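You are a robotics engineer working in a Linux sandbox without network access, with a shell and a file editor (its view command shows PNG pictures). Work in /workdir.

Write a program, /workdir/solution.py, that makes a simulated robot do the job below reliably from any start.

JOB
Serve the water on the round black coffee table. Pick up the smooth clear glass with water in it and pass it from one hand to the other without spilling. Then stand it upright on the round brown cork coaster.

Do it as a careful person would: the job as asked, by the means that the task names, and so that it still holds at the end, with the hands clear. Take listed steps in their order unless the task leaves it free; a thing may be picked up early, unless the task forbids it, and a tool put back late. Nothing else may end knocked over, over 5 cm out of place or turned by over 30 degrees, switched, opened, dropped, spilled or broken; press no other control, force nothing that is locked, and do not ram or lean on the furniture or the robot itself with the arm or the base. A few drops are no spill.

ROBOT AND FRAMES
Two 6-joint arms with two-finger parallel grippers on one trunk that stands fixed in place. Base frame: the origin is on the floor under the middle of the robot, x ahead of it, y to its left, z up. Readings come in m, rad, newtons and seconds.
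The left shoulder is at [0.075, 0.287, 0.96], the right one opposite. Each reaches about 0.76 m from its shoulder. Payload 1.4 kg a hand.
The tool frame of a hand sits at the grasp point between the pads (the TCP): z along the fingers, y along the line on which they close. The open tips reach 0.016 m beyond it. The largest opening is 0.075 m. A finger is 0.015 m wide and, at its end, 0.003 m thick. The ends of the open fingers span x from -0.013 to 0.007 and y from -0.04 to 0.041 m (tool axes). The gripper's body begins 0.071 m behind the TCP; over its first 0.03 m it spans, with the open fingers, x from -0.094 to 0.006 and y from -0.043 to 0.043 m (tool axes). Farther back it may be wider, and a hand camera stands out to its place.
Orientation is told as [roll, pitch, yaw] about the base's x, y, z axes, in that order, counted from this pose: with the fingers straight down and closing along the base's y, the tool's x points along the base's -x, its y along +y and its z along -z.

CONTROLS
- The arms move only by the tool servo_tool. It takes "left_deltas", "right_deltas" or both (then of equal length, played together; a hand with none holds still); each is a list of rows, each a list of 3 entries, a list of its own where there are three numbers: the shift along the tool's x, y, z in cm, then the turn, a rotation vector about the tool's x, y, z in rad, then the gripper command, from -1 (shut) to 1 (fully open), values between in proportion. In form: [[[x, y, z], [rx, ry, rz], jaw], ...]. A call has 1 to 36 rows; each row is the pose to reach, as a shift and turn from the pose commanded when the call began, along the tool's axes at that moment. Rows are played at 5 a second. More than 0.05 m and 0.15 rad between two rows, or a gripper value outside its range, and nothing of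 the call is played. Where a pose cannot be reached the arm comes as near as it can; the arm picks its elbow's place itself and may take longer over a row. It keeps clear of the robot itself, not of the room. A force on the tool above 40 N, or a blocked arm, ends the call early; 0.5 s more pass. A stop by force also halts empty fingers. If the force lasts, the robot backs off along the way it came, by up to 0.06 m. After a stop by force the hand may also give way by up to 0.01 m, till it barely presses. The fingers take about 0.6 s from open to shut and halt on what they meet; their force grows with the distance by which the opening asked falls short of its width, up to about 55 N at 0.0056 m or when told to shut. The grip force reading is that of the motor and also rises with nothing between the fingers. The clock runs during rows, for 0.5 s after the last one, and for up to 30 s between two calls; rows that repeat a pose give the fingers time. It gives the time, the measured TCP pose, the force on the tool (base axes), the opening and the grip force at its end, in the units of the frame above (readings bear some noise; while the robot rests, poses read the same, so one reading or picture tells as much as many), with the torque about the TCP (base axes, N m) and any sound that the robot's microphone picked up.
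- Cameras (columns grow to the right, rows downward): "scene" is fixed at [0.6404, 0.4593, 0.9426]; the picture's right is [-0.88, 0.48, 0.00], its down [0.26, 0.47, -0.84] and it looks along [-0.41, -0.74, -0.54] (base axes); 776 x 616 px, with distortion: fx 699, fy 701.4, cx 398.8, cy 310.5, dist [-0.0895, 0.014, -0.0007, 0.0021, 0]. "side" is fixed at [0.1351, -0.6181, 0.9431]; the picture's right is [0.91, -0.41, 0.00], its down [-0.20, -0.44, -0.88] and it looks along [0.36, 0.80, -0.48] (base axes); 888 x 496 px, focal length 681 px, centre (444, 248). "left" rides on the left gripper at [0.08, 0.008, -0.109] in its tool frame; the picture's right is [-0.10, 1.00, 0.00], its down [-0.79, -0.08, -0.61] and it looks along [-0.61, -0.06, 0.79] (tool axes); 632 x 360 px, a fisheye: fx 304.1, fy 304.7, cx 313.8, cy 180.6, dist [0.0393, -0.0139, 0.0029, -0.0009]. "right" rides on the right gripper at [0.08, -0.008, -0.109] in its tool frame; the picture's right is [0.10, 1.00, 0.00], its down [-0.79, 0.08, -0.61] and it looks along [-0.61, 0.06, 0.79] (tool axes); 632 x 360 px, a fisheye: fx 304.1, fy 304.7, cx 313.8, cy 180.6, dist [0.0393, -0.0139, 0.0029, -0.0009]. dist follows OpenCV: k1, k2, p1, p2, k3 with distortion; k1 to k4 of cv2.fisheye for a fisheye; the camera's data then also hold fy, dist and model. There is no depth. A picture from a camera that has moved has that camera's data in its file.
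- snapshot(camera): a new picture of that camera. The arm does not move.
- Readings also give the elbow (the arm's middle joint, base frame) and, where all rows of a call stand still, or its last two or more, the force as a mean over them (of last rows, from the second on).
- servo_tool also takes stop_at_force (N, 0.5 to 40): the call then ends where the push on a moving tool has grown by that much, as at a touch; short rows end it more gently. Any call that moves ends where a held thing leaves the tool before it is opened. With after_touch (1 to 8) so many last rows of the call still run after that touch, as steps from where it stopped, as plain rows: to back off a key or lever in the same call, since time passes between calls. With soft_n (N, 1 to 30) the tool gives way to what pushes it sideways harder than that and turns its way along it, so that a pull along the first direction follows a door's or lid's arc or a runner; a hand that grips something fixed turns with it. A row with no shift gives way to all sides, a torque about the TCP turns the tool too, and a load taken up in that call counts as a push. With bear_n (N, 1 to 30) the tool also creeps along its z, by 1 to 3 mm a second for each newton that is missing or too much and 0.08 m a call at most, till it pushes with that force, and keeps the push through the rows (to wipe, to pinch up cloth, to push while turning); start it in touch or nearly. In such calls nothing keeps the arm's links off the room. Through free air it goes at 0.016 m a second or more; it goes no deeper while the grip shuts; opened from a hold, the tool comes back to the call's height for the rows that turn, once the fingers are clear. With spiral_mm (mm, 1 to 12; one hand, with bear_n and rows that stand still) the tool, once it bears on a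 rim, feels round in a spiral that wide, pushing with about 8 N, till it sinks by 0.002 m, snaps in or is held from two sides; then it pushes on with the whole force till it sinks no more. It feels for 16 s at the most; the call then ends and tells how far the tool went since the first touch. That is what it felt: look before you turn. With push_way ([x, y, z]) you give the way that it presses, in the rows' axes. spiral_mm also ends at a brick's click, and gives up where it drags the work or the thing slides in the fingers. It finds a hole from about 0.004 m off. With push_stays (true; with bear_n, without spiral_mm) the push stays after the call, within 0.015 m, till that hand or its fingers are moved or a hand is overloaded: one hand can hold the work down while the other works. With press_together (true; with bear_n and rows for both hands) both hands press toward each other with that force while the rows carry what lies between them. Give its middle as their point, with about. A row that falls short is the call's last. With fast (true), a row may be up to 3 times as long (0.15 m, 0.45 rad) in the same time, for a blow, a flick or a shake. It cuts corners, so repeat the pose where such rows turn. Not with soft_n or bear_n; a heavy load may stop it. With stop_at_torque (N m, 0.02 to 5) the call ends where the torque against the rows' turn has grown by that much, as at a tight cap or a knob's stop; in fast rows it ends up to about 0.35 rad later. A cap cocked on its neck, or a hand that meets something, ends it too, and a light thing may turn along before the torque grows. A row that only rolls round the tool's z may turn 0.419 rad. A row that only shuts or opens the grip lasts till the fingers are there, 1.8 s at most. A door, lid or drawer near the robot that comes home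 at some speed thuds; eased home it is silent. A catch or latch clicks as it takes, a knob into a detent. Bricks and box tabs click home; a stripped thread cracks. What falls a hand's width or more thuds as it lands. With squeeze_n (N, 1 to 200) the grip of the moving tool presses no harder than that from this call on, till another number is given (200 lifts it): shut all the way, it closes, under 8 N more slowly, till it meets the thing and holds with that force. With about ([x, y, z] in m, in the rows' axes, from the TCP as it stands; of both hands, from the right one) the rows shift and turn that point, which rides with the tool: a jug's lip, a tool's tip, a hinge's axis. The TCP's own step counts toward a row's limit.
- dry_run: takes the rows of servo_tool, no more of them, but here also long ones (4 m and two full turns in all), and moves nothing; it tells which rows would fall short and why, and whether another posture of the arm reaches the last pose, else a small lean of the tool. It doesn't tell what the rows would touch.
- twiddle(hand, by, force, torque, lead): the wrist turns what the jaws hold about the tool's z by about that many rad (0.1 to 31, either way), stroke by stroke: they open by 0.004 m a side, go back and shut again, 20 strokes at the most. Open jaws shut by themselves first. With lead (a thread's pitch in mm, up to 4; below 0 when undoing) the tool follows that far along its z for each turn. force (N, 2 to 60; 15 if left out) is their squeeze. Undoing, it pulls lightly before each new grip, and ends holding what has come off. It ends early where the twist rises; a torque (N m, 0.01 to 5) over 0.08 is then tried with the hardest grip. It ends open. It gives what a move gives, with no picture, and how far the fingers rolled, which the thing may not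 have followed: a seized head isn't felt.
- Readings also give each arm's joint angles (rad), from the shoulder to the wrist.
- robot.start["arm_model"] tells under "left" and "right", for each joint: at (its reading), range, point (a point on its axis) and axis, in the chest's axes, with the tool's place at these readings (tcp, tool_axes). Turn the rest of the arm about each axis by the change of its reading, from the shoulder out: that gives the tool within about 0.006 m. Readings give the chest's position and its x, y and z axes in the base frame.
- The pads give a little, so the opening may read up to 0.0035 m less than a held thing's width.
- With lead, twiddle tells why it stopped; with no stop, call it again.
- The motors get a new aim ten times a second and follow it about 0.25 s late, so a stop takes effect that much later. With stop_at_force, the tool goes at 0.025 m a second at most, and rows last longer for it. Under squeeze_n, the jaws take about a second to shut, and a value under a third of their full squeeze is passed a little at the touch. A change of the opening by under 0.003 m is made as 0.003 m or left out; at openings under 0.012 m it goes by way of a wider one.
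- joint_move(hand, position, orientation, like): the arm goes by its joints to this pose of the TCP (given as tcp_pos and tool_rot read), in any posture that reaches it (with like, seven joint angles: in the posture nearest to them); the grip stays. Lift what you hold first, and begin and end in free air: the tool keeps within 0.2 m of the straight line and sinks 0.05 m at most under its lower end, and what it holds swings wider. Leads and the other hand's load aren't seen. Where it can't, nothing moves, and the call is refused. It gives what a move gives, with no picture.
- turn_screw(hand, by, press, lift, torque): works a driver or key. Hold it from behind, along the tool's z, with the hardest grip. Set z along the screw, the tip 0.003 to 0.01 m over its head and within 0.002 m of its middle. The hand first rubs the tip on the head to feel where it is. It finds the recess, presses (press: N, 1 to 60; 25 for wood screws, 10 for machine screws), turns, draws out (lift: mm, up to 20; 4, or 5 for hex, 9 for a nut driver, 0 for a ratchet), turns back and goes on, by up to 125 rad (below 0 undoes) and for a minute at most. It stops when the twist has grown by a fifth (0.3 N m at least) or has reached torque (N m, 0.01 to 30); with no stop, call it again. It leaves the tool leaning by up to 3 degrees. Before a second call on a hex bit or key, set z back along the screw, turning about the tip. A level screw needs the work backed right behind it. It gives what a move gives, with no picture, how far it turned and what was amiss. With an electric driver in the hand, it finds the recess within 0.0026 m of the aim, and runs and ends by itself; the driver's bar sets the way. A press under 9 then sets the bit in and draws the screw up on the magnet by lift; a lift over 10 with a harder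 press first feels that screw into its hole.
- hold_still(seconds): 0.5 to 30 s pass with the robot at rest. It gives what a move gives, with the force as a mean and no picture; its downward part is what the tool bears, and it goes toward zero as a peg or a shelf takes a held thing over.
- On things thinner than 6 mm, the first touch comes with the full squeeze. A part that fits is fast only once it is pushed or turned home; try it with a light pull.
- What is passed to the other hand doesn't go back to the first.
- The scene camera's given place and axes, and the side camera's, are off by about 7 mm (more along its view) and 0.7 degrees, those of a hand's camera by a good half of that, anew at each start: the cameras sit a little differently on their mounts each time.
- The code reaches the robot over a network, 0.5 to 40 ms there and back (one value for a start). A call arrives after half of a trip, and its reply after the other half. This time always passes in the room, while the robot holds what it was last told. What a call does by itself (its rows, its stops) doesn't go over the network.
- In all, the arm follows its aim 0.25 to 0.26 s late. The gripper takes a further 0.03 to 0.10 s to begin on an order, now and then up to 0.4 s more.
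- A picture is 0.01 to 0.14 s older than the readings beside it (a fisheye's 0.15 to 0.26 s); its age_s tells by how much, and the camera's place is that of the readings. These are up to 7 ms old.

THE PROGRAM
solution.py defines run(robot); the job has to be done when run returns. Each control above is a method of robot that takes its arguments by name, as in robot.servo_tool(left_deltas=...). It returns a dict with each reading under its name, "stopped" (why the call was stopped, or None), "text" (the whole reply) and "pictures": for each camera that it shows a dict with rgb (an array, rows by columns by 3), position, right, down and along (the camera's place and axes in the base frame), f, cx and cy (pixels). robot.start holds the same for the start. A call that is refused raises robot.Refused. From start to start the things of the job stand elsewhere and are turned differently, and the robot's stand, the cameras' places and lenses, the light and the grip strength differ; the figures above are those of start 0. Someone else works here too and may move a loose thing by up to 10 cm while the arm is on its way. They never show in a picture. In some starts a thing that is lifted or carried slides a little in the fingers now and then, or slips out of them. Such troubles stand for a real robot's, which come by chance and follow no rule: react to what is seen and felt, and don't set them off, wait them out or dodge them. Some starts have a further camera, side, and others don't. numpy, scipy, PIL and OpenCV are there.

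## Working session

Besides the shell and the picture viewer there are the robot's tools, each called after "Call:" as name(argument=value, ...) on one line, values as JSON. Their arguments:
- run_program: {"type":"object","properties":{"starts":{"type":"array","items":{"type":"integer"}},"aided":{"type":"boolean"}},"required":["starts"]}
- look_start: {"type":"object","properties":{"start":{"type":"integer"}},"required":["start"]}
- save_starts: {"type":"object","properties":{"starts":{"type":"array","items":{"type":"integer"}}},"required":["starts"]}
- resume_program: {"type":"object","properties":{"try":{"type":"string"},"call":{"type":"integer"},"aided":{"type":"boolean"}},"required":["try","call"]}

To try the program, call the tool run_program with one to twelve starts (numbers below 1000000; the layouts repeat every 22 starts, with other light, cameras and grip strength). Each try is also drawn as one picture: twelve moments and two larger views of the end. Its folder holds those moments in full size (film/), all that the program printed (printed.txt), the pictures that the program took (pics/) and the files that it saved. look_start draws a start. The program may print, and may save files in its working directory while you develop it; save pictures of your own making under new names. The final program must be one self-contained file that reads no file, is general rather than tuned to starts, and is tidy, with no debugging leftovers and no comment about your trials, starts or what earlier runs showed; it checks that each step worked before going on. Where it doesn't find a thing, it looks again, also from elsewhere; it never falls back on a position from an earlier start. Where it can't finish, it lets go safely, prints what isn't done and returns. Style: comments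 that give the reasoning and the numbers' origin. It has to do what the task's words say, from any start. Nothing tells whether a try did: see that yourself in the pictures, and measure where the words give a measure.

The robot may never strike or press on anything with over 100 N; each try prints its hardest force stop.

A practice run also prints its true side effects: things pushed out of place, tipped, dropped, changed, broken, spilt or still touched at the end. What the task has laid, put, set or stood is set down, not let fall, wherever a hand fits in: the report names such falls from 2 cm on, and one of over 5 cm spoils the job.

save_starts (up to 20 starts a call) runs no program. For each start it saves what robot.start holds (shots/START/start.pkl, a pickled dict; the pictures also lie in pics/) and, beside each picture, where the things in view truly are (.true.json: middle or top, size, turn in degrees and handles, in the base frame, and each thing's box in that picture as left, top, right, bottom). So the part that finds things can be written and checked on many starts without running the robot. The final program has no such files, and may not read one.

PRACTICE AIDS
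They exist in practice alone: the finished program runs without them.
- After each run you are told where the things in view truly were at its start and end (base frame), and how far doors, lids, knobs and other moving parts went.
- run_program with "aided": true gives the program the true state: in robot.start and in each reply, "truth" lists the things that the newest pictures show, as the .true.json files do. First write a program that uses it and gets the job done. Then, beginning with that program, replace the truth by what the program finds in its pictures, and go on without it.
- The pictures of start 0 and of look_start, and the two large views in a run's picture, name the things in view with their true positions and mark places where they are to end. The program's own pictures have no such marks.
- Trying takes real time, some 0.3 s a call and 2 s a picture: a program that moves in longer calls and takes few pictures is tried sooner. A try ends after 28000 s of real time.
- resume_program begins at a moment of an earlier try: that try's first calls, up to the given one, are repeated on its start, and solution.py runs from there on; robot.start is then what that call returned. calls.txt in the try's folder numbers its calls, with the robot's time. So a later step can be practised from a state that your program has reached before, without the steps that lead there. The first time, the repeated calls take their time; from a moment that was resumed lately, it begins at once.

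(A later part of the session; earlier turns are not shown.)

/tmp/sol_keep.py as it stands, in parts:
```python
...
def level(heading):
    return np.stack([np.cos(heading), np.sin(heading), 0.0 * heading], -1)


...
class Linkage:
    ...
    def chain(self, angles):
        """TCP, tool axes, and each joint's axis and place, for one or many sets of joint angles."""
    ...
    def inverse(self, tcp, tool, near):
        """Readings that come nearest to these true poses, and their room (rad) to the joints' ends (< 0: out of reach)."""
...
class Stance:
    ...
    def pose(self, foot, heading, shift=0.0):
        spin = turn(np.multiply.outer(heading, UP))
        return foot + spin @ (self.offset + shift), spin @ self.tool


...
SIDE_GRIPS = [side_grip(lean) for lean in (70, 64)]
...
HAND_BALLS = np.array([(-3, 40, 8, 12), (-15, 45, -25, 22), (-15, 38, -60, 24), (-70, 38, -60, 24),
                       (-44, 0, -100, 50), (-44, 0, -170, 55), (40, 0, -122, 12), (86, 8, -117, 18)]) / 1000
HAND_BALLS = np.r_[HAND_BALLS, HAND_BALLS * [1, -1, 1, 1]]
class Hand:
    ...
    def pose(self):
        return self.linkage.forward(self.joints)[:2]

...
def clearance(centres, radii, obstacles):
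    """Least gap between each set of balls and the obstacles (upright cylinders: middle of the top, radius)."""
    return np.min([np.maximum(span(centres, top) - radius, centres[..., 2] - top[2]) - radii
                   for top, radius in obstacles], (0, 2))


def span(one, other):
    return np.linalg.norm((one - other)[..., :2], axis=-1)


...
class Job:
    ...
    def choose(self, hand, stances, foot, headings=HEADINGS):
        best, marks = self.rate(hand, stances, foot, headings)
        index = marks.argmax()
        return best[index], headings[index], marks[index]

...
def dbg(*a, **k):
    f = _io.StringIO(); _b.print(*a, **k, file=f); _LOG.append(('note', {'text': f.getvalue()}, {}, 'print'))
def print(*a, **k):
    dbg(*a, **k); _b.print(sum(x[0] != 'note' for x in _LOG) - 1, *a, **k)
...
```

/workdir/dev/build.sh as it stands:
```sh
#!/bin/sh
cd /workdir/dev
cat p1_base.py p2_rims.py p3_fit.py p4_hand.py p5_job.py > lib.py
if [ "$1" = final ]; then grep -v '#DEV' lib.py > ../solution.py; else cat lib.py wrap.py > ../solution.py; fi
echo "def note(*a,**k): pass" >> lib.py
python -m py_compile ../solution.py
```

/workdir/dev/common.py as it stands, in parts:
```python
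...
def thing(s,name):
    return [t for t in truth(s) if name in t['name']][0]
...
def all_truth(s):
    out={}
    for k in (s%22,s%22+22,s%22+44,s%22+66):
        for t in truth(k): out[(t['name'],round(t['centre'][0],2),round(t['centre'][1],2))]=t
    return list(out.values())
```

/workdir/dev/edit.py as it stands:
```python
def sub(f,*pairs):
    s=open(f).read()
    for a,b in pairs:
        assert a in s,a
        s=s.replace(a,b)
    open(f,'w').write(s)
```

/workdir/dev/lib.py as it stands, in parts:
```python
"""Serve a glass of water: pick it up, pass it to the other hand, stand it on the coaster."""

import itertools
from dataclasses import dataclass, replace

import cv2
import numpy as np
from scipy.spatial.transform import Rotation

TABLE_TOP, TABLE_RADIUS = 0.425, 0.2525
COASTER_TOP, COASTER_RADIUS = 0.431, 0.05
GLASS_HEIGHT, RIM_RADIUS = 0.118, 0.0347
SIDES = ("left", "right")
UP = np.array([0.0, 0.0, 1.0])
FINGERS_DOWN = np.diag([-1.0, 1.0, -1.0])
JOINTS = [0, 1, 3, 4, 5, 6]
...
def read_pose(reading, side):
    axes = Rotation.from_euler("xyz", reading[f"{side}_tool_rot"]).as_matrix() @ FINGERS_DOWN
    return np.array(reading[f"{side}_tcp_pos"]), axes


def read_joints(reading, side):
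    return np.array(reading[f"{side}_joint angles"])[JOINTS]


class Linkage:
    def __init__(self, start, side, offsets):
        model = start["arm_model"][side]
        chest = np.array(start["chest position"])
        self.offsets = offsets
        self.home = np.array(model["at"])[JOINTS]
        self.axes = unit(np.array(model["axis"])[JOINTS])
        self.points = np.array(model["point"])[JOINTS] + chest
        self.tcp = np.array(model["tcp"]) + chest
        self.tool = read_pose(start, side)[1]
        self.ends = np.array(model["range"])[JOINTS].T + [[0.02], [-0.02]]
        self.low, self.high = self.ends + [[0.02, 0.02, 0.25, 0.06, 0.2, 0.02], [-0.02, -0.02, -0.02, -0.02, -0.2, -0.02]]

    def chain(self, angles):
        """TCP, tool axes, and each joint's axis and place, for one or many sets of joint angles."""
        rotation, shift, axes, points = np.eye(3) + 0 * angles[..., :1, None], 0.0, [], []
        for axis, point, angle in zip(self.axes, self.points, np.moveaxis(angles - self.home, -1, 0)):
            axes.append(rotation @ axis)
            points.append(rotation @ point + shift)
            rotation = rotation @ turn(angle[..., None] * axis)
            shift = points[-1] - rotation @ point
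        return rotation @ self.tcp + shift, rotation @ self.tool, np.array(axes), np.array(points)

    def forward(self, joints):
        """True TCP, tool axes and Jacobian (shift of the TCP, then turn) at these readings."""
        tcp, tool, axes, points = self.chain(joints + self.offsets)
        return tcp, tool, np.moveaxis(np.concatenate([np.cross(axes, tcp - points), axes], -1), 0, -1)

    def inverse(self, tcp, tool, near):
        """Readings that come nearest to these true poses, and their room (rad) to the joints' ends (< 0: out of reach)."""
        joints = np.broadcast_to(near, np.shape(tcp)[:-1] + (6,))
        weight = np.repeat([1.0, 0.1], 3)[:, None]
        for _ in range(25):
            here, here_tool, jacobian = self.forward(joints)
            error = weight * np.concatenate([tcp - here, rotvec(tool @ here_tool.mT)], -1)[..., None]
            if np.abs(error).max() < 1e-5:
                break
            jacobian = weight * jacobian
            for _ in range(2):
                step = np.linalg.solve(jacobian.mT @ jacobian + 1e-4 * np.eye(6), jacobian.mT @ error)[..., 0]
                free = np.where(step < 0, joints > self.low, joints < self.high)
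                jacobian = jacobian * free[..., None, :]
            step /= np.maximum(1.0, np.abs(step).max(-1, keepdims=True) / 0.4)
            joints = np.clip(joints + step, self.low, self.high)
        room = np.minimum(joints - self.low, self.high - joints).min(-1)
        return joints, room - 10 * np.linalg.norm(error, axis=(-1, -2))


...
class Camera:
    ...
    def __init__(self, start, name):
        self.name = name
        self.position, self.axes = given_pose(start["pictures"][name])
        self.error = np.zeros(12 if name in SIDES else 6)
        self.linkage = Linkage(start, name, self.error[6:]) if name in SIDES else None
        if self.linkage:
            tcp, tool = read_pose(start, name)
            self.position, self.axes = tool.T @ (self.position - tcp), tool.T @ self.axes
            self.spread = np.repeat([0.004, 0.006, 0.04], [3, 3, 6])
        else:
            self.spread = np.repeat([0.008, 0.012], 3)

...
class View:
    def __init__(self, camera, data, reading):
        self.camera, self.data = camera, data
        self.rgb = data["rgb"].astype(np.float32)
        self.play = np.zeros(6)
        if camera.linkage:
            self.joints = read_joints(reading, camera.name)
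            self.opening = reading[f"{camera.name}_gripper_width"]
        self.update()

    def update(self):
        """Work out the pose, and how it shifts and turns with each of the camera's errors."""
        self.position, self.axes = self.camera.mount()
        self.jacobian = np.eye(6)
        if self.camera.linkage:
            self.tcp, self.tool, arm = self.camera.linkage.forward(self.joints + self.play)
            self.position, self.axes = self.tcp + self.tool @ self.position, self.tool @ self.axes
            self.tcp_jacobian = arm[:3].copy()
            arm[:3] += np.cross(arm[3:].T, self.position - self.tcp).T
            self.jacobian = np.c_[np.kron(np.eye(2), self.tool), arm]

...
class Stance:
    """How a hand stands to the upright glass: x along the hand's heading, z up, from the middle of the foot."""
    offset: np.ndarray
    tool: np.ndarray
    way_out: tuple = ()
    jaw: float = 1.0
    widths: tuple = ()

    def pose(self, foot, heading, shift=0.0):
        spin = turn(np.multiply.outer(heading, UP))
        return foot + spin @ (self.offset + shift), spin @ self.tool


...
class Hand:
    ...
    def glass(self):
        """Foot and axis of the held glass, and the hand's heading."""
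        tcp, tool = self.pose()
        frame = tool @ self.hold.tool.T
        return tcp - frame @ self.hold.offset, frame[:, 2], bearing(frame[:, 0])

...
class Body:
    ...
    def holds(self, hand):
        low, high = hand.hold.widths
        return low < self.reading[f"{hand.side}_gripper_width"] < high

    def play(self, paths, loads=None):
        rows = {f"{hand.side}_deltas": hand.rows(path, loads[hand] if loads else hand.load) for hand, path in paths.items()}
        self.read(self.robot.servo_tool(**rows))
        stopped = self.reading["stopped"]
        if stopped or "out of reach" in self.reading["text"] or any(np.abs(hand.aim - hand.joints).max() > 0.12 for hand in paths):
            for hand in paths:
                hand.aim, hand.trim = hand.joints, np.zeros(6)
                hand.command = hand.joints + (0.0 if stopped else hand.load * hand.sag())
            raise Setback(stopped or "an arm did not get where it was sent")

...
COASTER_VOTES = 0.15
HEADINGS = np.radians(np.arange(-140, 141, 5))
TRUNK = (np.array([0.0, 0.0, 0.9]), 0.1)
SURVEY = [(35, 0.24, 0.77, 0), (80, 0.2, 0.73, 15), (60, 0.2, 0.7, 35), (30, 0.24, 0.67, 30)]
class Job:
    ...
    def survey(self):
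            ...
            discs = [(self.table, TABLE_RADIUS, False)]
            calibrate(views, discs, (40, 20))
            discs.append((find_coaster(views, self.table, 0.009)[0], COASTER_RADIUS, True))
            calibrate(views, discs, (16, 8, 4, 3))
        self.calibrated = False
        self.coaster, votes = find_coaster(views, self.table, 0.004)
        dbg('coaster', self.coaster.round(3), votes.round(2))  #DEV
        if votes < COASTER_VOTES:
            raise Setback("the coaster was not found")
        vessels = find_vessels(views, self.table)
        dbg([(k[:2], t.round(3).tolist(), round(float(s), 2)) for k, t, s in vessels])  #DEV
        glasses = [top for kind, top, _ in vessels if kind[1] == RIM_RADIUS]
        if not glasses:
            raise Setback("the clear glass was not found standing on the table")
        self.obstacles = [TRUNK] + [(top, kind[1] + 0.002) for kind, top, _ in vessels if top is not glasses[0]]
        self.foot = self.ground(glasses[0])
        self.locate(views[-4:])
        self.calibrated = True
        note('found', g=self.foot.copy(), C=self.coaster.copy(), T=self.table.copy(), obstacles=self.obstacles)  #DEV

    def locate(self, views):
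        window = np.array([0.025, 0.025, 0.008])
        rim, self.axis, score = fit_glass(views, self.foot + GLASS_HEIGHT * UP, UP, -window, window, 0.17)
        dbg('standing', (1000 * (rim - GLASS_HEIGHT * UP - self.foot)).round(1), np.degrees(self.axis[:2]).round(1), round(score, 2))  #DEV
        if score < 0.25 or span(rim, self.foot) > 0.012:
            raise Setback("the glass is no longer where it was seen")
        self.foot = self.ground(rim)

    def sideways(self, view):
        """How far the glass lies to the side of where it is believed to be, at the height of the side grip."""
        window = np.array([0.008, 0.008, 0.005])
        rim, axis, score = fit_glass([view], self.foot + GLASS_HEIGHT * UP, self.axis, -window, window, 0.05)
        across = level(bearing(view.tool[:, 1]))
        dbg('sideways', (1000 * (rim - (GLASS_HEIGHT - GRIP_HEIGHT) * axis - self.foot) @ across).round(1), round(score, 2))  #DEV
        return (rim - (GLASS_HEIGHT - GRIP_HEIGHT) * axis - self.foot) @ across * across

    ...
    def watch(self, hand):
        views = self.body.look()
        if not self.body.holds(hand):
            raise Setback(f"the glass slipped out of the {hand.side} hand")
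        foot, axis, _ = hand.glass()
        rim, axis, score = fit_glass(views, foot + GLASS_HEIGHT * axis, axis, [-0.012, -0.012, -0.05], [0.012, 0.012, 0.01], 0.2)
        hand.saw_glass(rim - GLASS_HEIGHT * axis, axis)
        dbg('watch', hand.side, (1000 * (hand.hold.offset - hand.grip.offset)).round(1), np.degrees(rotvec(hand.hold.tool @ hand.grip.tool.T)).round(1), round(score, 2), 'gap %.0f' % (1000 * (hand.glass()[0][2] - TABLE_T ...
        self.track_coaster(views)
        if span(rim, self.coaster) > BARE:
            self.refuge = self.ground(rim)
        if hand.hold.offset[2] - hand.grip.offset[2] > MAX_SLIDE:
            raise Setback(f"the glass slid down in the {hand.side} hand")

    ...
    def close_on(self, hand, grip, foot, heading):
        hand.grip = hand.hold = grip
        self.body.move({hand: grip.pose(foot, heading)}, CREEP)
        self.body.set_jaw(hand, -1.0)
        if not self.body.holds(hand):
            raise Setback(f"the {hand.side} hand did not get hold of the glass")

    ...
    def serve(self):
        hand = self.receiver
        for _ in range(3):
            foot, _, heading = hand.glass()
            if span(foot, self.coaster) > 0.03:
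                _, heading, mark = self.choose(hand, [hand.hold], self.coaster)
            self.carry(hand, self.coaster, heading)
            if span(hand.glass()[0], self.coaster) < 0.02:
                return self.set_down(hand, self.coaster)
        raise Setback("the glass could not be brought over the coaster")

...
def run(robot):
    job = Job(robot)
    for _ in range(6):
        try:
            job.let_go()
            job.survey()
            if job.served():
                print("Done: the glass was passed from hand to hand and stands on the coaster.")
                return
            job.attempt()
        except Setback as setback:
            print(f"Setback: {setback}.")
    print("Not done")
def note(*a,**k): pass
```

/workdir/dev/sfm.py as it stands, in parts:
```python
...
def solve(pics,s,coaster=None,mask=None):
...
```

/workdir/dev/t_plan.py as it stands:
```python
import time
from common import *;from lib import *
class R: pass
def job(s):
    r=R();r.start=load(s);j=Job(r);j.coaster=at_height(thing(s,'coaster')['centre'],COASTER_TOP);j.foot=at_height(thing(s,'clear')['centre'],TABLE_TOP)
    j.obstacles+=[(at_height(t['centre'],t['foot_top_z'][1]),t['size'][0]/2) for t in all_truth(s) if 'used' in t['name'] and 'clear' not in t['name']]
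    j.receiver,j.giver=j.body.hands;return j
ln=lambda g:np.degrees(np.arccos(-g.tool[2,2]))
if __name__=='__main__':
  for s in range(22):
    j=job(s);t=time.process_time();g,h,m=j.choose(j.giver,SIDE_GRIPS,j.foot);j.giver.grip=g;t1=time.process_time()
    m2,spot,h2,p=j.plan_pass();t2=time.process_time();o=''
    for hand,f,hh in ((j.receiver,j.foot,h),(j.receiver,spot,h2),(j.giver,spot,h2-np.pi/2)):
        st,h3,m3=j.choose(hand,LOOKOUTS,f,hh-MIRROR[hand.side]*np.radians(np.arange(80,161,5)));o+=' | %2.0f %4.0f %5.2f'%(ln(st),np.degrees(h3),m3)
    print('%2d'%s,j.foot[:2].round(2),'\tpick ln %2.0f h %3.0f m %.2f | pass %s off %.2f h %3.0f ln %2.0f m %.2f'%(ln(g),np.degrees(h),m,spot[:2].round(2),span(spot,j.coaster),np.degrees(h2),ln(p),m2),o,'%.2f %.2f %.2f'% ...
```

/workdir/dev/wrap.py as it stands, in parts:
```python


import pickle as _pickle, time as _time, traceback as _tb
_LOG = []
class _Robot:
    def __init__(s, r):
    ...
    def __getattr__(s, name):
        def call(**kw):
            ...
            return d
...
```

```bash
cd /workdir/dev; cat > t_moved.py <<'E'
from t_plan import *
from multiprocessing import Pool
def parts(hand,st,foot,h,obs):
    o=[]
    for shift in (0.0,*st.way_out):
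        tcp,tool=st.pose(foot,np.array([h]),shift)
        q,room=hand.linkage.inverse(tcp,tool,hand.linkage.home);wrist=hand.linkage.chain(q)[3][3]
        beam=np.hypot(np.maximum(wrist[:,0]-.1,0),np.maximum(np.abs(wrist[:,2]-.87)-.06,0))-.09
        o.append([room[0],beam[0],clearance(tcp[:,None]+HAND_BALLS[:,:3]@tool.mT,HAND_BALLS[:,3],obs)[0]])
    return np.min(o,0).round(3)
def f(s):
    rng=np.random.default_rng(s);j=job(s);T=np.array(thing(s,'table')['centre']) if [t for t in all_truth(s) if 'table' in t['name']] else j.table;f0=j.foot;out=[];n=0
    while n<16:
        foot=f0+(n>0)*rng.uniform(.04,.1)*level(rng.uniform(0,6.3))
        if n and(span(foot,T)>.205 or span(foot,j.coaster)<.095 or any(span(foot,t)<r+.052 for t,r in j.obstacles)): continue
        n+=1;res=[]
        for hand in (j.giver,j.receiver):
            g,h,m=j.choose(hand,SIDE_GRIPS,foot);res.append((m,ln(g),np.degrees(h),parts(hand,g,foot,h,j.obstacles)))
        out.append((s,n,foot[:2].round(2),res))
    return out
if __name__=='__main__':
    with Pool(2) as p: O=sum(p.map(f,range(22)),[])
    for s,n,foot,res in O:
        if res[0][3][0]<0.0 or res[0][3][1]<0.01 or res[0][3][2]<0.012: print(s,n,foot,*['| m %.2f ln %.0f h %.0f %s'%r for r in res])
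    print(len(O))
E
time python t_moved.py; python t_plan.py
```

```text
 0 [ 0.47 -0.22] 	pick ln 70 h  50 m 0.95 | pass [ 0.47 -0.02] off 0.00 h  65 ln 25 m 0.71  | 30  -55  1.00 | 30  -40  1.00 | 30   55  0.99 0.11 0.28 0.08
 1 [ 0.46 -0.02] 	pick ln 70 h  70 m 0.96 | pass [0.56 0.06] off 0.00 h  60 ln 25 m 0.87  | 30  -45  1.00 | 30  -30  1.00 | 30   50  0.99 0.12 0.24 0.06
 2 [ 0.39 -0.11] 	pick ln 70 h  75 m 0.94 | pass [ 0.45 -0.02] off 0.09 h  70 ln 25 m 0.16  | 30  -60  1.00 | 30  -45  1.00 | 30   60  0.98 0.08 0.26 0.04
 3 [ 0.48 -0.13] 	pick ln 70 h  60 m 0.96 | pass [0.44 0.06] off 0.00 h  70 ln 25 m 0.85  | 30  -45  1.00 | 30  -50  0.99 | 30   60  0.99 0.08 0.27 0.06
 4 [ 0.52 -0.09] 	pick ln 70 h  60 m 0.96 | pass [0.45 0.06] off 0.09 h  70 ln 25 m 0.36  | 30  -40  1.00 | 30  -50  0.99 | 30   60  0.99 0.11 0.38 0.06
 5 [ 0.53 -0.16] 	pick ln 70 h  50 m 0.17 | pass [0.42 0.01] off 0.09 h  75 ln 25 m 0.00  | 30  -45  1.00 | 30  -55  0.99 | 30   65  0.98 0.10 0.36 0.08
 6 [ 0.46 -0.2 ] 	pick ln 70 h  55 m 0.95 | pass [ 0.49 -0.01] off 0.00 h  65 ln 25 m 0.90  | 30  -55  1.00 | 30  -35  1.00 | 30   55  0.99 0.12 0.22 0.04
 7 [ 0.56 -0.15] 	pick ln 70 h  45 m 0.98 | pass [0.49 0.04] off 0.00 h  60 ln 25 m 0.99  | 30  -45  1.00 | 30  -35  1.00 | 30   50  1.00 0.07 0.26 0.06
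 8 [ 0.44 -0.12] 	pick ln 70 h  65 m 0.95 | pass [0.5  0.05] off 0.00 h  60 ln 25 m 0.87  | 30  -50  1.00 | 30  -30  1.00 | 30   50  1.00 0.12 0.27 0.07
 9 [ 0.47 -0.09] 	pick ln 70 h  65 m 0.96 | pass [0.53 0.03] off 0.00 h  55 ln 25 m 0.99  | 30  -45  1.00 | 30  -30  1.00 | 30   45  1.00 0.11 0.27 0.08
10 [ 0.38 -0.01] 	pick ln 70 h  80 m 0.96 | pass [0.47 0.08] off 0.00 h  65 ln 25 m 0.86  | 30  -65  0.99 | 30  -40  1.00 | 30   55  1.00 0.10 0.18 0.05
11 [ 0.5  -0.03] 	pick ln 70 h  65 m 0.97 | pass [0.43 0.07] off 0.00 h  70 ln 25 m 0.88  | 30  -40  1.00 | 30  -50  0.99 | 30   60  0.99 0.07 0.17 0.04
12 [ 0.57 -0.06] 	pick ln 70 h  45 m 0.57 | pass [0.46 0.04] off 0.00 h  65 ln 25 m 0.81  | 30  -35  1.00 | 30  -45  1.00 | 30   55  0.99 0.07 0.18 0.06
13 [0.4  0.12] 	pick ln 70 h  80 m 0.87 | pass [0.37 0.24] off 0.00 h  70 ln 25 m 1.00  | 30  -60  0.97 | 30  -60  0.92 | 30   65  1.00 0.07 0.18 0.06
14 [ 0.58 -0.  ] 	pick ln 70 h  30 m 0.11 | pass [0.42 0.05] off 0.00 h  75 ln 25 m 0.65  | 30  -50  0.99 | 30  -55  0.99 | 30   65  0.99 0.07 0.18 0.06
15 [ 0.49 -0.23] 	pick ln 70 h  50 m 0.95 | pass [0.42 0.04] off 0.00 h  75 ln 25 m 0.58  | 30  -50  1.00 | 30  -55  0.99 | 30   65  0.99 0.07 0.18 0.06
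16 [ 0.62 -0.09] 	pick ln 70 h  20 m 0.14 | pass [0.5  0.07] off 0.00 h  55 ln 25 m 0.99  | 30  -60  0.98 | 30  -30  1.00 | 30   45  1.00 0.07 0.18 0.06
17 [ 0.38 -0.04] 	pick ln 70 h  80 m 0.95 | pass [0.5  0.03] off 0.00 h  60 ln 25 m 0.87  | 30  -65  0.99 | 30  -35  1.00 | 30   50  0.99 0.08 0.19 0.05
18 [ 0.3  -0.09] 	pick ln 70 h  90 m 0.75 | pass [ 0.39 -0.02] off 0.00 h  75 ln 25 m 0.22  | 20  -70  0.08 | 30  -60  0.99 | 30   65  0.98 0.08 0.33 0.05
19 [ 0.54 -0.03] 	pick ln 70 h  55 m 0.66 | pass [0.5  0.08] off 0.09 h  55 ln 25 m 0.49  | 30  -35  1.00 | 30  -30  1.00 | 30   45  1.00 0.07 0.26 0.06
20 [ 0.52 -0.06] 	pick ln 70 h  55 m 0.55 | pass [0.55 0.08] off 0.00 h  50 ln 25 m 0.99  | 30  -40  1.00 | 30  -30  1.00 | 30   40  1.00 0.08 0.26 0.06
21 [ 0.49 -0.17] 	pick ln 70 h  55 m 0.96 | pass [0.45 0.04] off 0.00 h  70 ln 25 m 0.82  | 30  -50  1.00 | 30  -50  0.99 | 30   60  0.99 0.07 0.17 0.06multiprocessing.pool.RemoteTraceback: 
"""
Traceback (most recent call last):
  File "/workdir/dev/t_moved.py", line 12, in f
    rng=np.random.default_rng(s);j=job(s);T=np.array(thing(s,'table')['centre']) if [t for t in all_truth(s) if 'table' in t['name']] else j.table;f0=j.foot;out=[];n=0
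                                                     ~~~~~^^^^^^^^^^^
  File "/workdir/dev/common.py", line 24, in thing
    return [t for t in truth(s) if name in t['name']][0]
           ~~~~~~~~~~~~~~~~~~~~~~~~~~~~~~~~~~~~~~~~~~^^^
IndexError: list index out of range
"""

The above exception was the direct cause of the following exception:

Traceback (most recent call last):
  File "/workdir/dev/t_moved.py", line 22, in <module>
    with Pool(2) as p: O=sum(p.map(f,range(22)),[])
                             ~~~~~^^^^^^^^^^^^^
IndexError: list index out of range

real	0m39.473s
user	1m13.422s
sys	0m0.306s
```

```bash
cd /workdir/dev; python - <<'E'
from edit import sub
sub('t_moved.py',("T=np.array(thing(s,'table')['centre']) if [t for t in all_truth(s) if 'table' in t['name']] else j.table","T=j.table"))
E
time python t_moved.py
```

```text
0 10 [ 0.49 -0.16] | m 0.17 ln 70 h 50 [0.04  0.104 0.006] | m -1.29 ln 70 h -45 [-0.154  0.108  0.022]
3 9 [ 0.54 -0.09] | m 0.31 ln 70 h 50 [0.07  0.143 0.01 ] | m -0.61 ln 70 h -40 [-0.073  0.129  0.046]
4 3 [ 0.61 -0.13] | m -0.47 ln 70 h 5 [ 0.029  0.137 -0.01 ] | m -5.26 ln 70 h -25 [-0.611  0.169  0.006]
4 5 [ 0.59 -0.12] | m 0.04 ln 70 h 0 [0.07  0.128 0.011] | m -3.87 ln 70 h -40 [-0.465  0.183  0.011]
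4 11 [ 0.53 -0.17] | m 0.07 ln 70 h 45 [0.032 0.121 0.003] | m -3.05 ln 70 h -40 [-0.364  0.128  0.046]
4 12 [ 0.57 -0.1 ] | m 0.30 ln 70 h 45 [0.096 0.159 0.01 ] | m -1.95 ln 70 h -40 [-0.234  0.159  0.009]
4 15 [ 0.54 -0.14] | m 0.06 ln 70 h 45 [0.017 0.13  0.002] | m -2.19 ln 70 h -45 [-0.263  0.145  0.055]
5 1 [ 0.53 -0.16] | m 0.17 ln 70 h 50 [0.138 0.135 0.006] | m -2.13 ln 70 h -45 [-0.256  0.136  0.056]
5 6 [ 0.6  -0.12] | m -0.26 ln 70 h 5 [ 0.029  0.133 -0.003] | m -4.66 ln 70 h -45 [-0.559  0.202  0.011]
5 8 [ 0.61 -0.12] | m -0.23 ln 70 h 10 [ 0.038  0.144 -0.005] | m -5.16 ln 70 h -30 [-0.614  0.181  0.017]
8 12 [ 0.51 -0.05] | m 0.31 ln 70 h 55 [0.056 0.137 0.01 ] | m 0.40 ln 70 h -55 [0.049 0.142 0.049]
11 13 [0.56 0.03] | m -0.05 ln 70 h 35 [-0.006  0.135  0.054] | m 0.41 ln 70 h -45 [0.058 0.152 0.013]
12 2 [ 0.59 -0.01] | m -0.18 ln 70 h 30 [-0.022  0.153  0.061] | m -0.54 ln 70 h -30 [-0.065  0.154  0.026]
12 3 [0.58 0.  ] | m -0.01 ln 70 h 30 [-0.002  0.14   0.07 ] | m 0.06 ln 70 h -30 [0.007 0.14  0.013]
12 7 [ 0.63 -0.09] | m -0.33 ln 70 h 20 [-0.04   0.172  0.056] | m -4.54 ln 70 h -30 [-0.543  0.197  0.03 ]
12 8 [ 0.59 -0.01] | m -0.23 ln 70 h 30 [-0.027  0.152  0.06 ] | m -0.43 ln 70 h -30 [-0.051  0.153  0.024]
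12 9 [ 0.65 -0.08] | m -0.87 ln 70 h 20 [-0.105  0.186  0.042] | m -5.15 ln 70 h -30 [-0.616  0.21   0.015]
12 10 [ 0.64 -0.12] | m -0.25 ln 70 h 20 [-0.03   0.179  0.068] | m -6.91 ln 70 h -40 [-0.83   0.226  0.035]
12 13 [0.58 0.01] | m -0.17 ln 70 h 30 [-0.021  0.145  0.065] | m -0.02 ln 70 h -30 [-0.002  0.144  0.011]
12 14 [0.6  0.02] | m -0.94 ln 70 h 30 [-0.113  0.159  0.048] | m -0.10 ln 70 h -30 [-0.012  0.155  0.01 ]
13 2 [0.44 0.11] | m 0.25 ln 70 h 65 [0.038 0.107 0.008] | m 0.96 ln 70 h -65 [0.144 0.104 0.044]
13 3 [0.47 0.12] | m -0.03 ln 70 h 35 [0.02  0.069 0.002] | m 0.56 ln 70 h -60 [0.171 0.118 0.018]
13 4 [0.42 0.07] | m 0.33 ln 70 h 75 [0.118 0.12  0.011] | m 0.96 ln 70 h -70 [0.13  0.102 0.034]
13 6 [0.45 0.17] | m -0.28 ln 70 h 50 [-0.034  0.082  0.044] | m 0.23 ln 70 h -55 [0.06  0.081 0.008]
13 10 [0.48 0.12] | m -0.28 ln 70 h 35 [ 0.013  0.074 -0.006] | m 0.57 ln 70 h -60 [0.182 0.125 0.018]
13 12 [0.47 0.19] | m -1.32 ln 70 h 50 [-0.159  0.1    0.04 ] | m -0.01 ln 70 h -50 [0.039 0.083 0.001]
13 15 [0.47 0.14] | m -0.06 ln 70 h 50 [-0.007  0.094  0.017] | m 0.36 ln 70 h -55 [0.048 0.093 0.013]
13 16 [0.44 0.11] | m 0.29 ln 70 h 65 [0.047 0.108 0.009] | m 0.96 ln 70 h -65 [0.151 0.105 0.041]
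14 6 [ 0.61 -0.04] | m -0.43 ln 70 h 20 [-0.038  0.155 -0.012] | m -1.87 ln 70 h -30 [-0.224  0.174  0.015]
14 7 [0.62 0.01] | m -1.63 ln 70 h 30 [-0.195  0.184  0.015] | m -1.40 ln 70 h -30 [-0.167  0.184  0.001]
14 9 [0.6  0.04] | m -1.39 ln 70 h 35 [-0.167  0.17   0.012] | m -0.04 ln 70 h -20 [ 0.011  0.142 -0.   ]
14 10 [ 0.55 -0.08] | m 0.19 ln 70 h 50 [0.089 0.151 0.006] | m -0.49 ln 70 h -40 [-0.059  0.136  0.048]
14 11 [0.58 0.04] | m -0.74 ln 70 h 35 [-0.089  0.155  0.023] | m 0.02 ln 70 h -30 [0.025 0.141 0.001]
14 12 [ 0.59 -0.05] | m 0.03 ln 70 h 15 [0.038 0.128 0.004] | m -1.09 ln 70 h -35 [-0.131  0.16   0.031]
14 14 [ 0.61 -0.03] | m -0.50 ln 70 h 25 [-0.06   0.165 -0.013] | m -1.90 ln 70 h -30 [-0.227  0.177  0.017]
14 15 [ 0.62 -0.02] | m -0.71 ln 70 h 25 [-0.085  0.167 -0.002] | m -1.63 ln 70 h -30 [-0.195  0.177  0.027]
14 16 [0.6  0.03] | m -1.17 ln 70 h 30 [-0.14   0.163  0.023] | m -0.16 ln 70 h -25 [-0.019  0.152  0.001]
15 6 [ 0.52 -0.17] | m 0.25 ln 70 h 50 [0.167 0.132 0.008] | m -2.79 ln 70 h -45 [-0.335  0.133  0.029]
16 6 [ 0.66 -0.02] | m -2.60 ln 70 h 20 [-0.31   0.199  0.02 ] | m -4.00 ln 70 h -30 [-0.479  0.215  0.047]
16 7 [ 0.6  -0.03] | m -0.27 ln 70 h 25 [-0.032  0.155  0.059] | m -1.31 ln 70 h -30 [-0.157  0.166  0.092]
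16 8 [0.58 0.  ] | m -0.19 ln 70 h 30 [-0.023  0.147  0.088] | m -0.14 ln 70 h -30 [-0.017  0.147  0.083]
19 2 [ 0.6  -0.01] | m -0.35 ln 70 h 30 [-0.043  0.157  0.163] | m -0.59 ln 70 h -30 [-0.071  0.158  0.129]
19 4 [ 0.61 -0.07] | m -0.04 ln 70 h 25 [-0.005  0.162  0.198] | m -3.50 ln 64 h -25 [-0.328  0.179  0.171]
19 6 [ 0.61 -0.05] | m -0.16 ln 70 h 25 [-0.02   0.159  0.183] | m -2.00 ln 70 h -35 [-0.24   0.182  0.152]
19 7 [0.6  0.02] | m -0.93 ln 70 h 30 [-0.111  0.162  0.142] | m -0.27 ln 70 h -30 [-0.032  0.159  0.108]
19 11 [ 0.61 -0.01] | m -0.79 ln 70 h 30 [-0.095  0.172  0.156] | m -1.27 ln 70 h -30 [-0.152  0.174  0.123]
19 12 [0.6  0.01] | m -0.89 ln 70 h 30 [-0.107  0.164  0.145] | m -0.45 ln 70 h -30 [-0.053  0.162  0.111]
19 14 [0.58 0.03] | m -0.55 ln 70 h 35 [-0.065  0.153  0.152] | m 0.34 ln 70 h -35 [0.041 0.148 0.111]
19 15 [ 0.59 -0.01] | m -0.05 ln 70 h 30 [-0.006  0.148  0.171] | m -0.34 ln 70 h -30 [-0.04   0.149  0.138]
20 12 [ 0.6  -0.01] | m -0.37 ln 70 h 30 [-0.044  0.16   0.062] | m -0.76 ln 70 h -30 [-0.091  0.161  0.122]
21 2 [ 0.56 -0.12] | m 0.19 ln 70 h 45 [0.092 0.154 0.006] | m -2.55 ln 70 h -40 [-0.306  0.156  0.055]
352
real	0m41.823s
user	1m19.461s
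sys	0m0.290s
```

```bash
cd /workdir/dev; mkdir -p v1; cp p?_*.py v1/
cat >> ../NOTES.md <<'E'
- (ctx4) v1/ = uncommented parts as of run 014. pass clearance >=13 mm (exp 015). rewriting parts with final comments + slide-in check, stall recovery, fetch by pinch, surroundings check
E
cat > p1_base.py <<'E'
"""Serve a glass of water: pick it up, pass it to the other hand, stand it on the coaster.

The glass is 73 mm wide and the jaws open 75 mm, while cameras and joint readings are off by several millimetres
and degrees. So the program first looks at the table from four poses and works these errors out. Then:

1. One hand grips the glass from the side and carries it low over the table toward the coaster.
2. The other hand pinches the far wall from above, the only part that the first hand leaves free.
3. The first hand backs out; the second stands the glass on the coaster and withdraws.
4. Both hands look at the result.

The glass is measured in the pictures after every step. Whatever goes wrong raises a Setback: the glass is put
down, the table is looked over anew, and the job goes on from what is found.

Lengths are in m and angles in rad, in the base frame, unless a comment says otherwise.
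"""

import itertools
from collections import namedtuple
from dataclasses import dataclass, replace

import cv2
import numpy as np
from scipy.spatial.transform import Rotation

# Measured sizes of the things. Where they stand is always found in the pictures.
TABLE_TOP, TABLE_RADIUS = 0.425, 0.2525
COASTER_TOP, COASTER_RADIUS = TABLE_TOP + 0.006, 0.05
GLASS_HEIGHT, GLASS_RADIUS, FOOT_RADIUS = 0.118, 0.037, 0.029
RIM_RADIUS = 0.0347  # to the middle of the wall, where the rim shows as a thin line

SIDES = ("left", "right")
MIRROR = {"left": 1, "right": -1}
JOINTS = [0, 1, 3, 4, 5, 6]  # of an arm's seven readings, the third has no motor
UP = np.array([0.0, 0.0, 1.0])
FINGERS_DOWN = np.diag([-1.0, 1.0, -1.0])  # the tool's axes at zero roll, pitch and yaw


# ---------------------------------------------------------------------------------------------------- geometry

def unit(vectors):
    return vectors / (np.linalg.norm(vectors, axis=-1, keepdims=True) + 1e-12)


def turn(rotation_vector):
    return Rotation.from_rotvec(rotation_vector).as_matrix()


def rotvec(matrix):
    return Rotation.from_matrix(matrix).as_rotvec()


def wrapped(angle):
    return (angle + np.pi) % (2 * np.pi) - np.pi


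def level(heading):
    """The level unit vector with this heading."""
    return np.stack([np.cos(heading), np.sin(heading), 0.0 * heading], -1)


def bearing(vector):
    return np.arctan2(vector[1], vector[0])


def span(one, other):
    """Distance as seen from above."""
    return np.linalg.norm((one - other)[..., :2], axis=-1)


def at_height(point, z):
    return np.array([point[0], point[1], z])


def tool_axes(heading, lean):
    """Axes of a tool whose fingers lean from straight down toward the heading, and close along a level line."""
    return turn(heading * UP) @ turn([0.0, -lean, 0.0]) @ FINGERS_DOWN


def read_pose(reading, side):
    axes = Rotation.from_euler("xyz", reading[f"{side}_tool_rot"]).as_matrix() @ FINGERS_DOWN
    return np.array(reading[f"{side}_tcp_pos"]), axes


def read_joints(reading, side):
    return np.array(reading[f"{side}_joint angles"])[JOINTS]


class Linkage:
    """The kinematics of an arm whose joints truly stand `offsets` beyond their readings."""

    def __init__(self, start, side, offsets):
        model = start["arm_model"][side]
        chest = np.array(start["chest position"])
        self.offsets = offsets
        self.home = np.array(model["at"])[JOINTS]
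        self.axes = unit(np.array(model["axis"])[JOINTS])
        self.points = np.array(model["point"])[JOINTS] + chest
        self.tcp = np.array(model["tcp"]) + chest
        self.tool = read_pose(start, side)[1]
        # Commands stay just inside the joints' ranges. Plans leave room for corrections on top of that: most at
        # the stretched elbow and the wrist's side bend, where a small shift of the tool takes a large turn.
        self.ends = np.array(model["range"])[JOINTS].T + [[0.02], [-0.02]]
        self.low = self.ends[0] + [0.02, 0.02, 0.25, 0.06, 0.2, 0.02]
        self.high = self.ends[1] - [0.02, 0.02, 0.02, 0.02, 0.2, 0.02]

    def chain(self, angles):
        """TCP, tool axes, and each joint's axis and place, for one or many sets of joint angles."""
        rotation, shift, axes, points = np.eye(3) + 0 * angles[..., :1, None], 0.0, [], []
        for axis, point, angle in zip(self.axes, self.points, np.moveaxis(angles - self.home, -1, 0)):
            axes.append(rotation @ axis)
            points.append(rotation @ point + shift)
            rotation = rotation @ turn(angle[..., None] * axis)
            shift = points[-1] - rotation @ point
        return rotation @ self.tcp + shift, rotation @ self.tool, np.array(axes), np.array(points)

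    def forward(self, joints):
        """True TCP, tool axes and Jacobian (shift of the TCP, then turn) at these readings."""
        tcp, tool, axes, points = self.chain(joints + self.offsets)
        return tcp, tool, np.moveaxis(np.concatenate([np.cross(axes, tcp - points), axes], -1), 0, -1)

    def inverse(self, tcp, tool, near):
        """Readings that come nearest to these true poses, and their room to the joints' ends (< 0: out of reach)."""
        joints = np.broadcast_to(near, np.shape(tcp)[:-1] + (6,))
        weight = np.repeat([1.0, 0.1], 3)[:, None]  # a turn counts by how far it moves a point 0.1 m off
        for _ in range(25):
            here, here_tool, jacobian = self.forward(joints)
            error = weight * np.concatenate([tcp - here, rotvec(tool @ here_tool.mT)], -1)[..., None]
            if np.abs(error).max() < 1e-5:
                break
            jacobian = weight * jacobian
            for _ in range(2):  # damped least squares; the second time without the joints that press on an end
                step = np.linalg.solve(jacobian.mT @ jacobian + 1e-4 * np.eye(6), jacobian.mT @ error)[..., 0]
                free = np.where(step < 0, joints > self.low, joints < self.high)
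                jacobian = jacobian * free[..., None, :]
            step /= np.maximum(1.0, np.abs(step).max(-1, keepdims=True) / 0.4)
            joints = np.clip(joints + step, self.low, self.high)
        room = np.minimum(joints - self.low, self.high - joints).min(-1)
        return joints, room - 10 * np.linalg.norm(error, axis=(-1, -2))


# ----------------------------------------------------------------------------------------------------- cameras

class Camera:
    """Where a camera truly is. `error` holds its shift and turn on the mount, then its arm's joint offsets."""

    def __init__(self, start, name):
        data = start["pictures"][name]
        self.name = name
        self.position = np.array(data["position"], float)
        self.axes = Rotation.from_matrix(np.array([data["right"], data["down"], data["along"]]).T).as_matrix()
        # `spread` is the size of the errors by the robot's description: about 7 mm and 0.7 degrees for a fixed
        # camera, half of that on a hand, and a few degrees in the arm.
        if name in SIDES:
            self.error, self.spread = np.zeros(12), np.repeat([0.004, 0.006, 0.04], [3, 3, 6])
            self.linkage = Linkage(start, name, self.error[6:])
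            tcp, tool = read_pose(start, name)
            self.position, self.axes = tool.T @ (self.position - tcp), tool.T @ self.axes
        else:
            self.error, self.spread = np.zeros(6), np.repeat([0.008, 0.012], 3)
            self.linkage = None


class View:
    """One picture. `play` is the little by which the joints stood off their constant offsets just then."""

    def __init__(self, camera, data, reading):
        self.camera, self.data = camera, data
        self.rgb = data["rgb"].astype(np.float32)
        self.play = np.zeros(6)
        if camera.linkage:
            self.joints = read_joints(reading, camera.name)
            self.opening = reading[f"{camera.name}_gripper_width"]
        self.update()

    def update(self):
        """Work out the pose, and how it shifts and turns with each of the camera's errors."""
        camera = self.camera
        self.position, self.axes = camera.position + camera.error[:3], turn(camera.error[3:6]) @ camera.axes
        self.jacobian = np.eye(6)
        if camera.linkage:
            self.tcp, self.tool, arm = camera.linkage.forward(self.joints + self.play)
            self.position, self.axes = self.tcp + self.tool @ self.position, self.tool @ self.axes
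            self.tcp_jacobian = arm[:3].copy()
            arm[:3] += np.cross(arm[3:].T, self.position - self.tcp).T
            self.jacobian = np.c_[np.kron(np.eye(2), self.tool), arm]

    def project(self, points):
        """Pixels of points, by OpenCV's lens models. Angles are capped, so that far-off points stay outside."""
        data = self.data
        x, y, z = np.moveaxis((points - self.position) @ self.axes, -1, 0)
        k = data.get("dist", np.zeros(5))
        if data.get("model") == "fisheye":
            across = np.hypot(x, y) + 1e-12
            angle = np.minimum(np.arctan2(across, z), 1.6)
            scale = angle * np.polyval([*k[::-1], 1.0], angle ** 2) / across
            x, y = x * scale, y * scale
        else:
            z = np.maximum(z, 0.7 * np.hypot(x, y) + 1e-6)
            x, y = x / z, y / z
            r2 = x * x + y * y
            scale = np.polyval([k[4], k[1], k[0], 1.0], r2)
            x, y = (x * scale + 2 * k[2] * x * y + k[3] * (r2 + 2 * x * x),
                    y * scale + 2 * k[3] * x * y + k[2] * (r2 + 2 * y * y))
        return np.stack([data["f"] * x + data["cx"], data.get("fy", data["f"]) * y + data["cy"]], -1)

    def inside(self, pixels):
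        return ((pixels > 1) & (pixels < np.array(self.rgb.shape[1::-1]) - 2)).all(-1)


def sample(image, pixels):
    pixels = pixels.astype(np.float32)
    return cv2.remap(image, pixels[..., 0], pixels[..., 1], cv2.INTER_LINEAR, borderMode=cv2.BORDER_REPLICATE)


def blurred(image, sigma):
    return cv2.GaussianBlur(image, (0, 0), sigma)


# ------------------------------------------------------------------------------------------------- calibration

# The straight edges of a shut finger as its hand's camera sees them: from, to, outward. Measured in mm, tool axes.
FINGER_EDGES = np.array([[(6.2, 20.9, -45.0), (5.7, 7.7, -12.3), (0, 1, 0)],
                         [(5.7, 7.7, -12.3), (5.3, 3.0, 15.8), (0, 1, 0)],
                         [(-7.6, 0.4, 16.2), (-39.6, 1.5, -22.8), (0, -1, 0)]]) / 1000


def pixel_normals(view, points, along, outward):
    """Pixels of points on an edge that runs `along`, and the picture's directions across it, toward `outward`."""
    pixels = view.project(points)
    tangent = unit(view.project(points + 1e-4 * along) - pixels)
    normals = tangent[..., ::-1] * [1, -1]
    sign = np.sign(np.sum((view.project(points + 1e-4 * outward) - pixels) * normals, -1, keepdims=True))
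    return pixels, normals * sign


def finger_outline(opening):
    """Points on both fingers' edges, with the directions along and outward (tool axes)."""
    share = np.linspace(0.1, 0.9, 10)[:, None, None]
    first, last, outward = np.moveaxis(FINGER_EDGES, 1, 0)
    one = np.array(np.broadcast_arrays(first + share * (last - first) + [0, opening / 2, 0],
                                       unit(last - first), unit(outward))).reshape(3, -1, 3)
    return np.concatenate([one, one * [1, -1, 1]], axis=1)


def finger_edges(views):
    """Outline points of the fingers, the pixels at which they show in one hand's pictures, and the normals there."""
    view = views[0]
    # In the mean picture the background fades, and the dark fingers stay sharp.
    image = blurred(np.log(np.mean([each.rgb[..., 0] for each in views], 0) + 8), 0.7)
    local, along, outward = finger_outline(view.opening)
    points = view.tcp + local @ view.tool.T
    normals = pixel_normals(view, points, along @ view.tool.T, outward @ view.tool.T)[1]
    # First the outline as a whole, for camera shifts of up to four times their spread; then each point by itself.
    shifts = np.array(list(itertools.product(np.arange(-0.015, 0.0151, 0.001), repeat=3))) - view.camera.error[:3]
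    pixels = view.project(points - (shifts @ view.tool.T)[:, None])
    step = sample(image, pixels + 1.5 * normals) - sample(image, pixels - 1.5 * normals)
    pixels = pixels[np.tanh(step / 0.3).mean(1).argmax()]
    offsets = np.arange(-3, 3.01, 0.1)
    line = pixels[:, None] + offsets[:, None] * normals[:, None]
    image = np.exp(image)
    step = sample(image, line + normals[:, None]) - sample(image, line - normals[:, None])
    good = step.max(1) > 8  # grey levels: more than grain
    return local[good], (pixels + offsets[step.argmax(1), None] * normals)[good], normals[good]


def disc_edges(view, centre, radius, is_cork, reach):
    """The same for the edge of a level disc, sought within `reach` px; the points are counted from its centre.

    Both discs have an edge from dark to a warm, light colour: the black table against the wooden floor around it,
    and the cork against the table.
    """
    out = level(np.linspace(0, 2 * np.pi, 40 if is_cork else 120, endpoint=False))
    points = centre + radius * out
    # Toward the camera a disc's side wall shows. The cork's fades half way down; the table's hides the edge.
    facing = np.sum((view.position - points) * out, 1) > 0
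    if is_cork:
        points[facing, 2] -= (COASTER_TOP - TABLE_TOP) / 2
    pixels, normals = pixel_normals(view, points, np.cross(UP, out), -out if is_cork else out)
    offsets = np.arange(-reach - 4, reach + 4.01, 0.2)
    line = pixels[:, None] + offsets[:, None] * normals[:, None]
    colour = sample(view.rgb, line)
    red = colour[..., 0]
    dark, light = red[:, :-40], colour[:, 40:]  # 4 px before and behind each place
    fits = ((dark < 0.5 * light[..., 0]) & (light[..., 0] > 1.25 * light[..., 2]) & (light[..., 0] > 60)
            & view.inside(line[:, :-40]) & view.inside(line[:, 40:]))
    step = (red[:, 25:-15] - red[:, 15:-25]) * fits  # from 1 px before to 1 px behind
    offsets = offsets[20:-20]
    best = (step * (1 - 0.5 * (offsets / reach) ** 2 * (reach > 4))).argmax(1)  # a wide search prefers near edges
    good = (step.max(1) > 20) & (is_cork | ~facing)
    return points[good] - centre, (pixels + offsets[best, None] * normals)[good], normals[good]


def edge_rows(view, points, seen, normals):
    """How far (px) the seen edges lie from the points; and their slopes by the points' shift and the camera's pose."""
    pixels = view.project(points)
    slope = np.sum((view.project(points + 1e-5 * np.eye(3)[:, None]) - pixels) * normals, -1).T / 1e-5
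    return np.sum((seen - pixels) * normals, 1), slope, np.c_[-slope, np.cross(slope, points - view.position)]


def improve(unknowns, terms):
    """One least-squares step on the unknown arrays, in place. A term is (miss, weight, (unknown, slope), ...)."""
    ends = np.cumsum([len(unknown) for unknown in unknowns])
    columns = {id(unknown): slice(end - len(unknown), end) for unknown, end in zip(unknowns, ends)}
    rows, misses = [], []
    for miss, weight, *slopes in terms:
        row = np.zeros((len(miss), ends[-1]))
        for unknown, slope in slopes:
            row[:, columns[id(unknown)]] = slope
        rows.append((row.T * weight).T)
        misses.append(miss * weight)
    step = np.linalg.lstsq(np.concatenate(rows), np.concatenate(misses), rcond=None)[0]
    for unknown in unknowns:
        unknown += step[columns[id(unknown)]]


def calibrate(views, discs, reaches):
    """Adjust, in place, the cameras' errors and the discs' centres till all pictures agree with each other.

    The discs (centre, radius, is_cork) tie the cameras to each other and to the table; the fingers tie each hand's
    camera to its TCP. The edges are sought anew for each of the shrinking `reaches` (px).
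    """
    cameras = list(dict.fromkeys(view.camera for view in views))
    unknowns = [camera.error for camera in cameras] + [view.play for view in views] + [disc[0] for disc in discs]
    own_views = [[view for view in views if view.camera is camera] for camera in cameras if camera.linkage]
    fingers = [(own[0], *finger_edges(own)) for own in own_views]
    for reach in reaches:
        edges = [(view, disc[0], *disc_edges(view, *disc, reach)) for view in views for disc in discs]
        for tolerance in (reach, reach / 2, reach / 4):  # edges that miss by more than this count for little
            # What is known beforehand: the errors' sizes, a play of about 0.1 degree, and the discs' heights.
            terms = [(-camera.error, 1 / camera.spread, (camera.error, np.eye(len(camera.error))))
                     for camera in cameras]
            terms += [(-view.play, 1 / 0.002, (view.play, np.eye(6))) for view in views]
            terms += [(np.zeros(1), 1e6, (disc[0], UP)) for disc in discs]
            for view, centre, offsets, seen, normals in edges:
                miss, slope, twist = edge_rows(view, centre + offsets, seen, normals)
                slopes = [(centre, slope), (view.camera.error, twist @ view.jacobian)]
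                if view.camera.linkage:
                    slopes.append((view.play, twist @ view.jacobian[:, 6:]))
                terms.append((miss, 1 / max(1.0, tolerance) / (1 + (miss / tolerance) ** 2), *slopes))
            for view, local, seen, normals in fingers:
                error = view.camera.error
                miss, _, twist = edge_rows(view, view.tcp + local @ view.tool.T, seen, normals)
                by_mount = twist @ view.jacobian * np.repeat([1, 0], 6)
                terms.append((miss, 1 / (1 + (miss / tolerance) ** 2), (error, by_mount)))
                # Whatever the joints' offsets are, together they move the TCP by some millimetres only.
                by_joints = np.c_[np.zeros((3, 6)), view.tcp_jacobian]
                terms.append((-by_joints @ error, 1 / 0.005, (error, by_joints)))
            improve(unknowns, terms)
            for view in views:
                view.update()
E
cat > p2_rims.py <<'E'


# ---------------------------------------------------------------------------------------------- finding things
# Each picture is redrawn as a map of a level plane. Only what truly lies in that plane falls on the same cells
# from every camera, so circles of a known radius and height stand out once the pictures' votes are added up.

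Vessel = namedtuple("Vessel", "top radius votes")  # an upright cylinder: the middle of its rim, and how sure it is

# Measured rims: height over the table, radius, and the least votes (a flawless ring in every picture gets 1;
# clutter gets about 0.1). Height and radius together tell the smooth clear glass from the others.
RIMS = [(0.1185, RIM_RADIUS, 0.16),  # the clear glass on the table
        (0.1245, RIM_RADIUS, 0.16),  # the clear glass on the coaster
        (0.122, 0.0445, 0.14),       # the ribbed, tinted glasses, whose rims are the faintest
        (0.078, 0.0315, 0.25)]       # the paper cups


def plane_grid(centre, half, cell):
    steps = np.arange(-half, half + cell / 2, cell)
    return centre + np.stack([*np.meshgrid(steps, steps), np.zeros((len(steps),) * 2)], -1)


def peak(grid, votes):
    index = np.unravel_index(votes.argmax(), votes.shape)
    return grid[index].copy(), votes[index]


def ring_kernel(radius, width):
    """Weights on a ring (sizes in cells), and the angle of each cell about its middle."""
    steps = np.arange(-int(radius + 3 * width), int(radius + 3 * width) + 1)
    x, y = np.meshgrid(steps, steps)
    ring = np.exp(-0.5 * ((np.hypot(x, y) - radius) / width) ** 2)
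    return (ring / ring.sum()).astype(np.float32), np.arctan2(y, x).astype(np.float32)


def gather(image, kernel):
    return cv2.filter2D(image, -1, kernel, borderType=cv2.BORDER_CONSTANT)


def ridge_field(image, floor):
    """Per pixel, the direction across a thin light line as (cos, sin) of the doubled angle; fades under `floor`."""
    down, right = np.gradient(image)
    (down_down, down_right), right_right = np.gradient(down), np.gradient(right, axis=1)
    field = np.dstack([down_down - right_right, -2 * down_right]) * (down_down + right_right < 0)[..., None]
    return field / (np.linalg.norm(field, axis=-1, keepdims=True) + floor)


def disc_votes(view, grid, radius, blur):
    """For each cell: how much warmer (red over blue) a disc round it is than its surroundings, from -1 to 1."""
    cell = grid[0, 1, 0] - grid[0, 0, 0]
    pixels = view.project(grid)
    warmth = np.clip(blurred(view.rgb[..., 0] - view.rgb[..., 2], 1.0), 15, 55) / 40  # table below, cork above
    image = blurred(sample(warmth, pixels), blur / cell)
    down, right = np.gradient(image) * view.inside(pixels) * np.float32(np.sqrt(2 * np.pi) * blur / cell)
    ring, angle = ring_kernel(radius / cell, 0.7)
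    return -gather(right, ring * np.cos(angle)) - gather(down, ring * np.sin(angle))


def find_table(views):
    """The middle of the table top, anywhere in front of the robot. The blur allows for the cameras' errors."""
    grid = plane_grid(np.array([0.55, 0.0, TABLE_TOP]), 0.7, 0.008)
    return peak(grid, -np.mean([disc_votes(view, grid, TABLE_RADIUS, 0.016) for view in views], 0))[0]


def find_coaster(views, table, blur=0.004):
    """The middle of the coaster's top, and its votes."""
    grid = plane_grid(at_height(table, COASTER_TOP), TABLE_RADIUS + 0.02, 0.003)
    votes = np.mean([disc_votes(view, grid, COASTER_RADIUS, blur) for view in views], 0)
    return peak(grid, votes * (span(grid, table) < TABLE_RADIUS - 0.02))


def rim_votes(view, grid, radius):
    """For each cell: how much of a thin light ring shows round it, and how much of that ring is in view."""
    cell = grid[0, 1, 0] - grid[0, 0, 0]
    pixels = view.project(grid)
    # Green and blue leave the warm floor and the cork dark; the logarithm takes out the exposure.
    image = blurred(np.log(view.rgb[..., 1] + view.rgb[..., 2] + 20), 0.7)
    seen = view.inside(pixels).astype(np.float32)
    field = ridge_field(blurred(sample(image, pixels), 0.7), 0.015) * seen[..., None]
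    ring, angle = ring_kernel(radius / cell, 0.6)
    votes = gather(field[..., 0], ring * np.cos(2 * angle)) + gather(field[..., 1], ring * np.sin(2 * angle))
    return votes, gather(seen, ring)


def find_vessels(views, table):
    """All glasses and cups that stand on the table, the surest first."""
    rims = []
    for height, radius, least in RIMS:
        grid = plane_grid(table + height * UP, TABLE_RADIUS + 0.02, 0.0015)
        votes, seen = np.sum([rim_votes(view, grid, radius) for view in views], 0)
        votes /= np.maximum(seen, 0.6 * len(views))  # one or two pictures alone cannot tell a rim's height
        for _ in range(3):
            rim = Vessel(peak(grid, votes)[0], radius, votes.max())
            votes[span(grid, rim.top) < 0.05] = 0
            if rim.votes > least and span(rim.top, table) < TABLE_RADIUS:
                rims.append(rim)
    return distinct(sorted(rims, key=lambda rim: -rim.votes))


def distinct(vessels):
    """No two vessels can stand less than a cup's width apart: of such, keep the first."""
    kept = []
    for vessel in vessels:
        if all(span(vessel.top, other.top) > 0.06 for other in kept):
            kept.append(vessel)
    return kept
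E
cat > p3_fit.py <<'E'


# --------------------------------------------------------------------------------------- the pose of the glass

# The measured outline of the clear glass: depth under the rim, radius.
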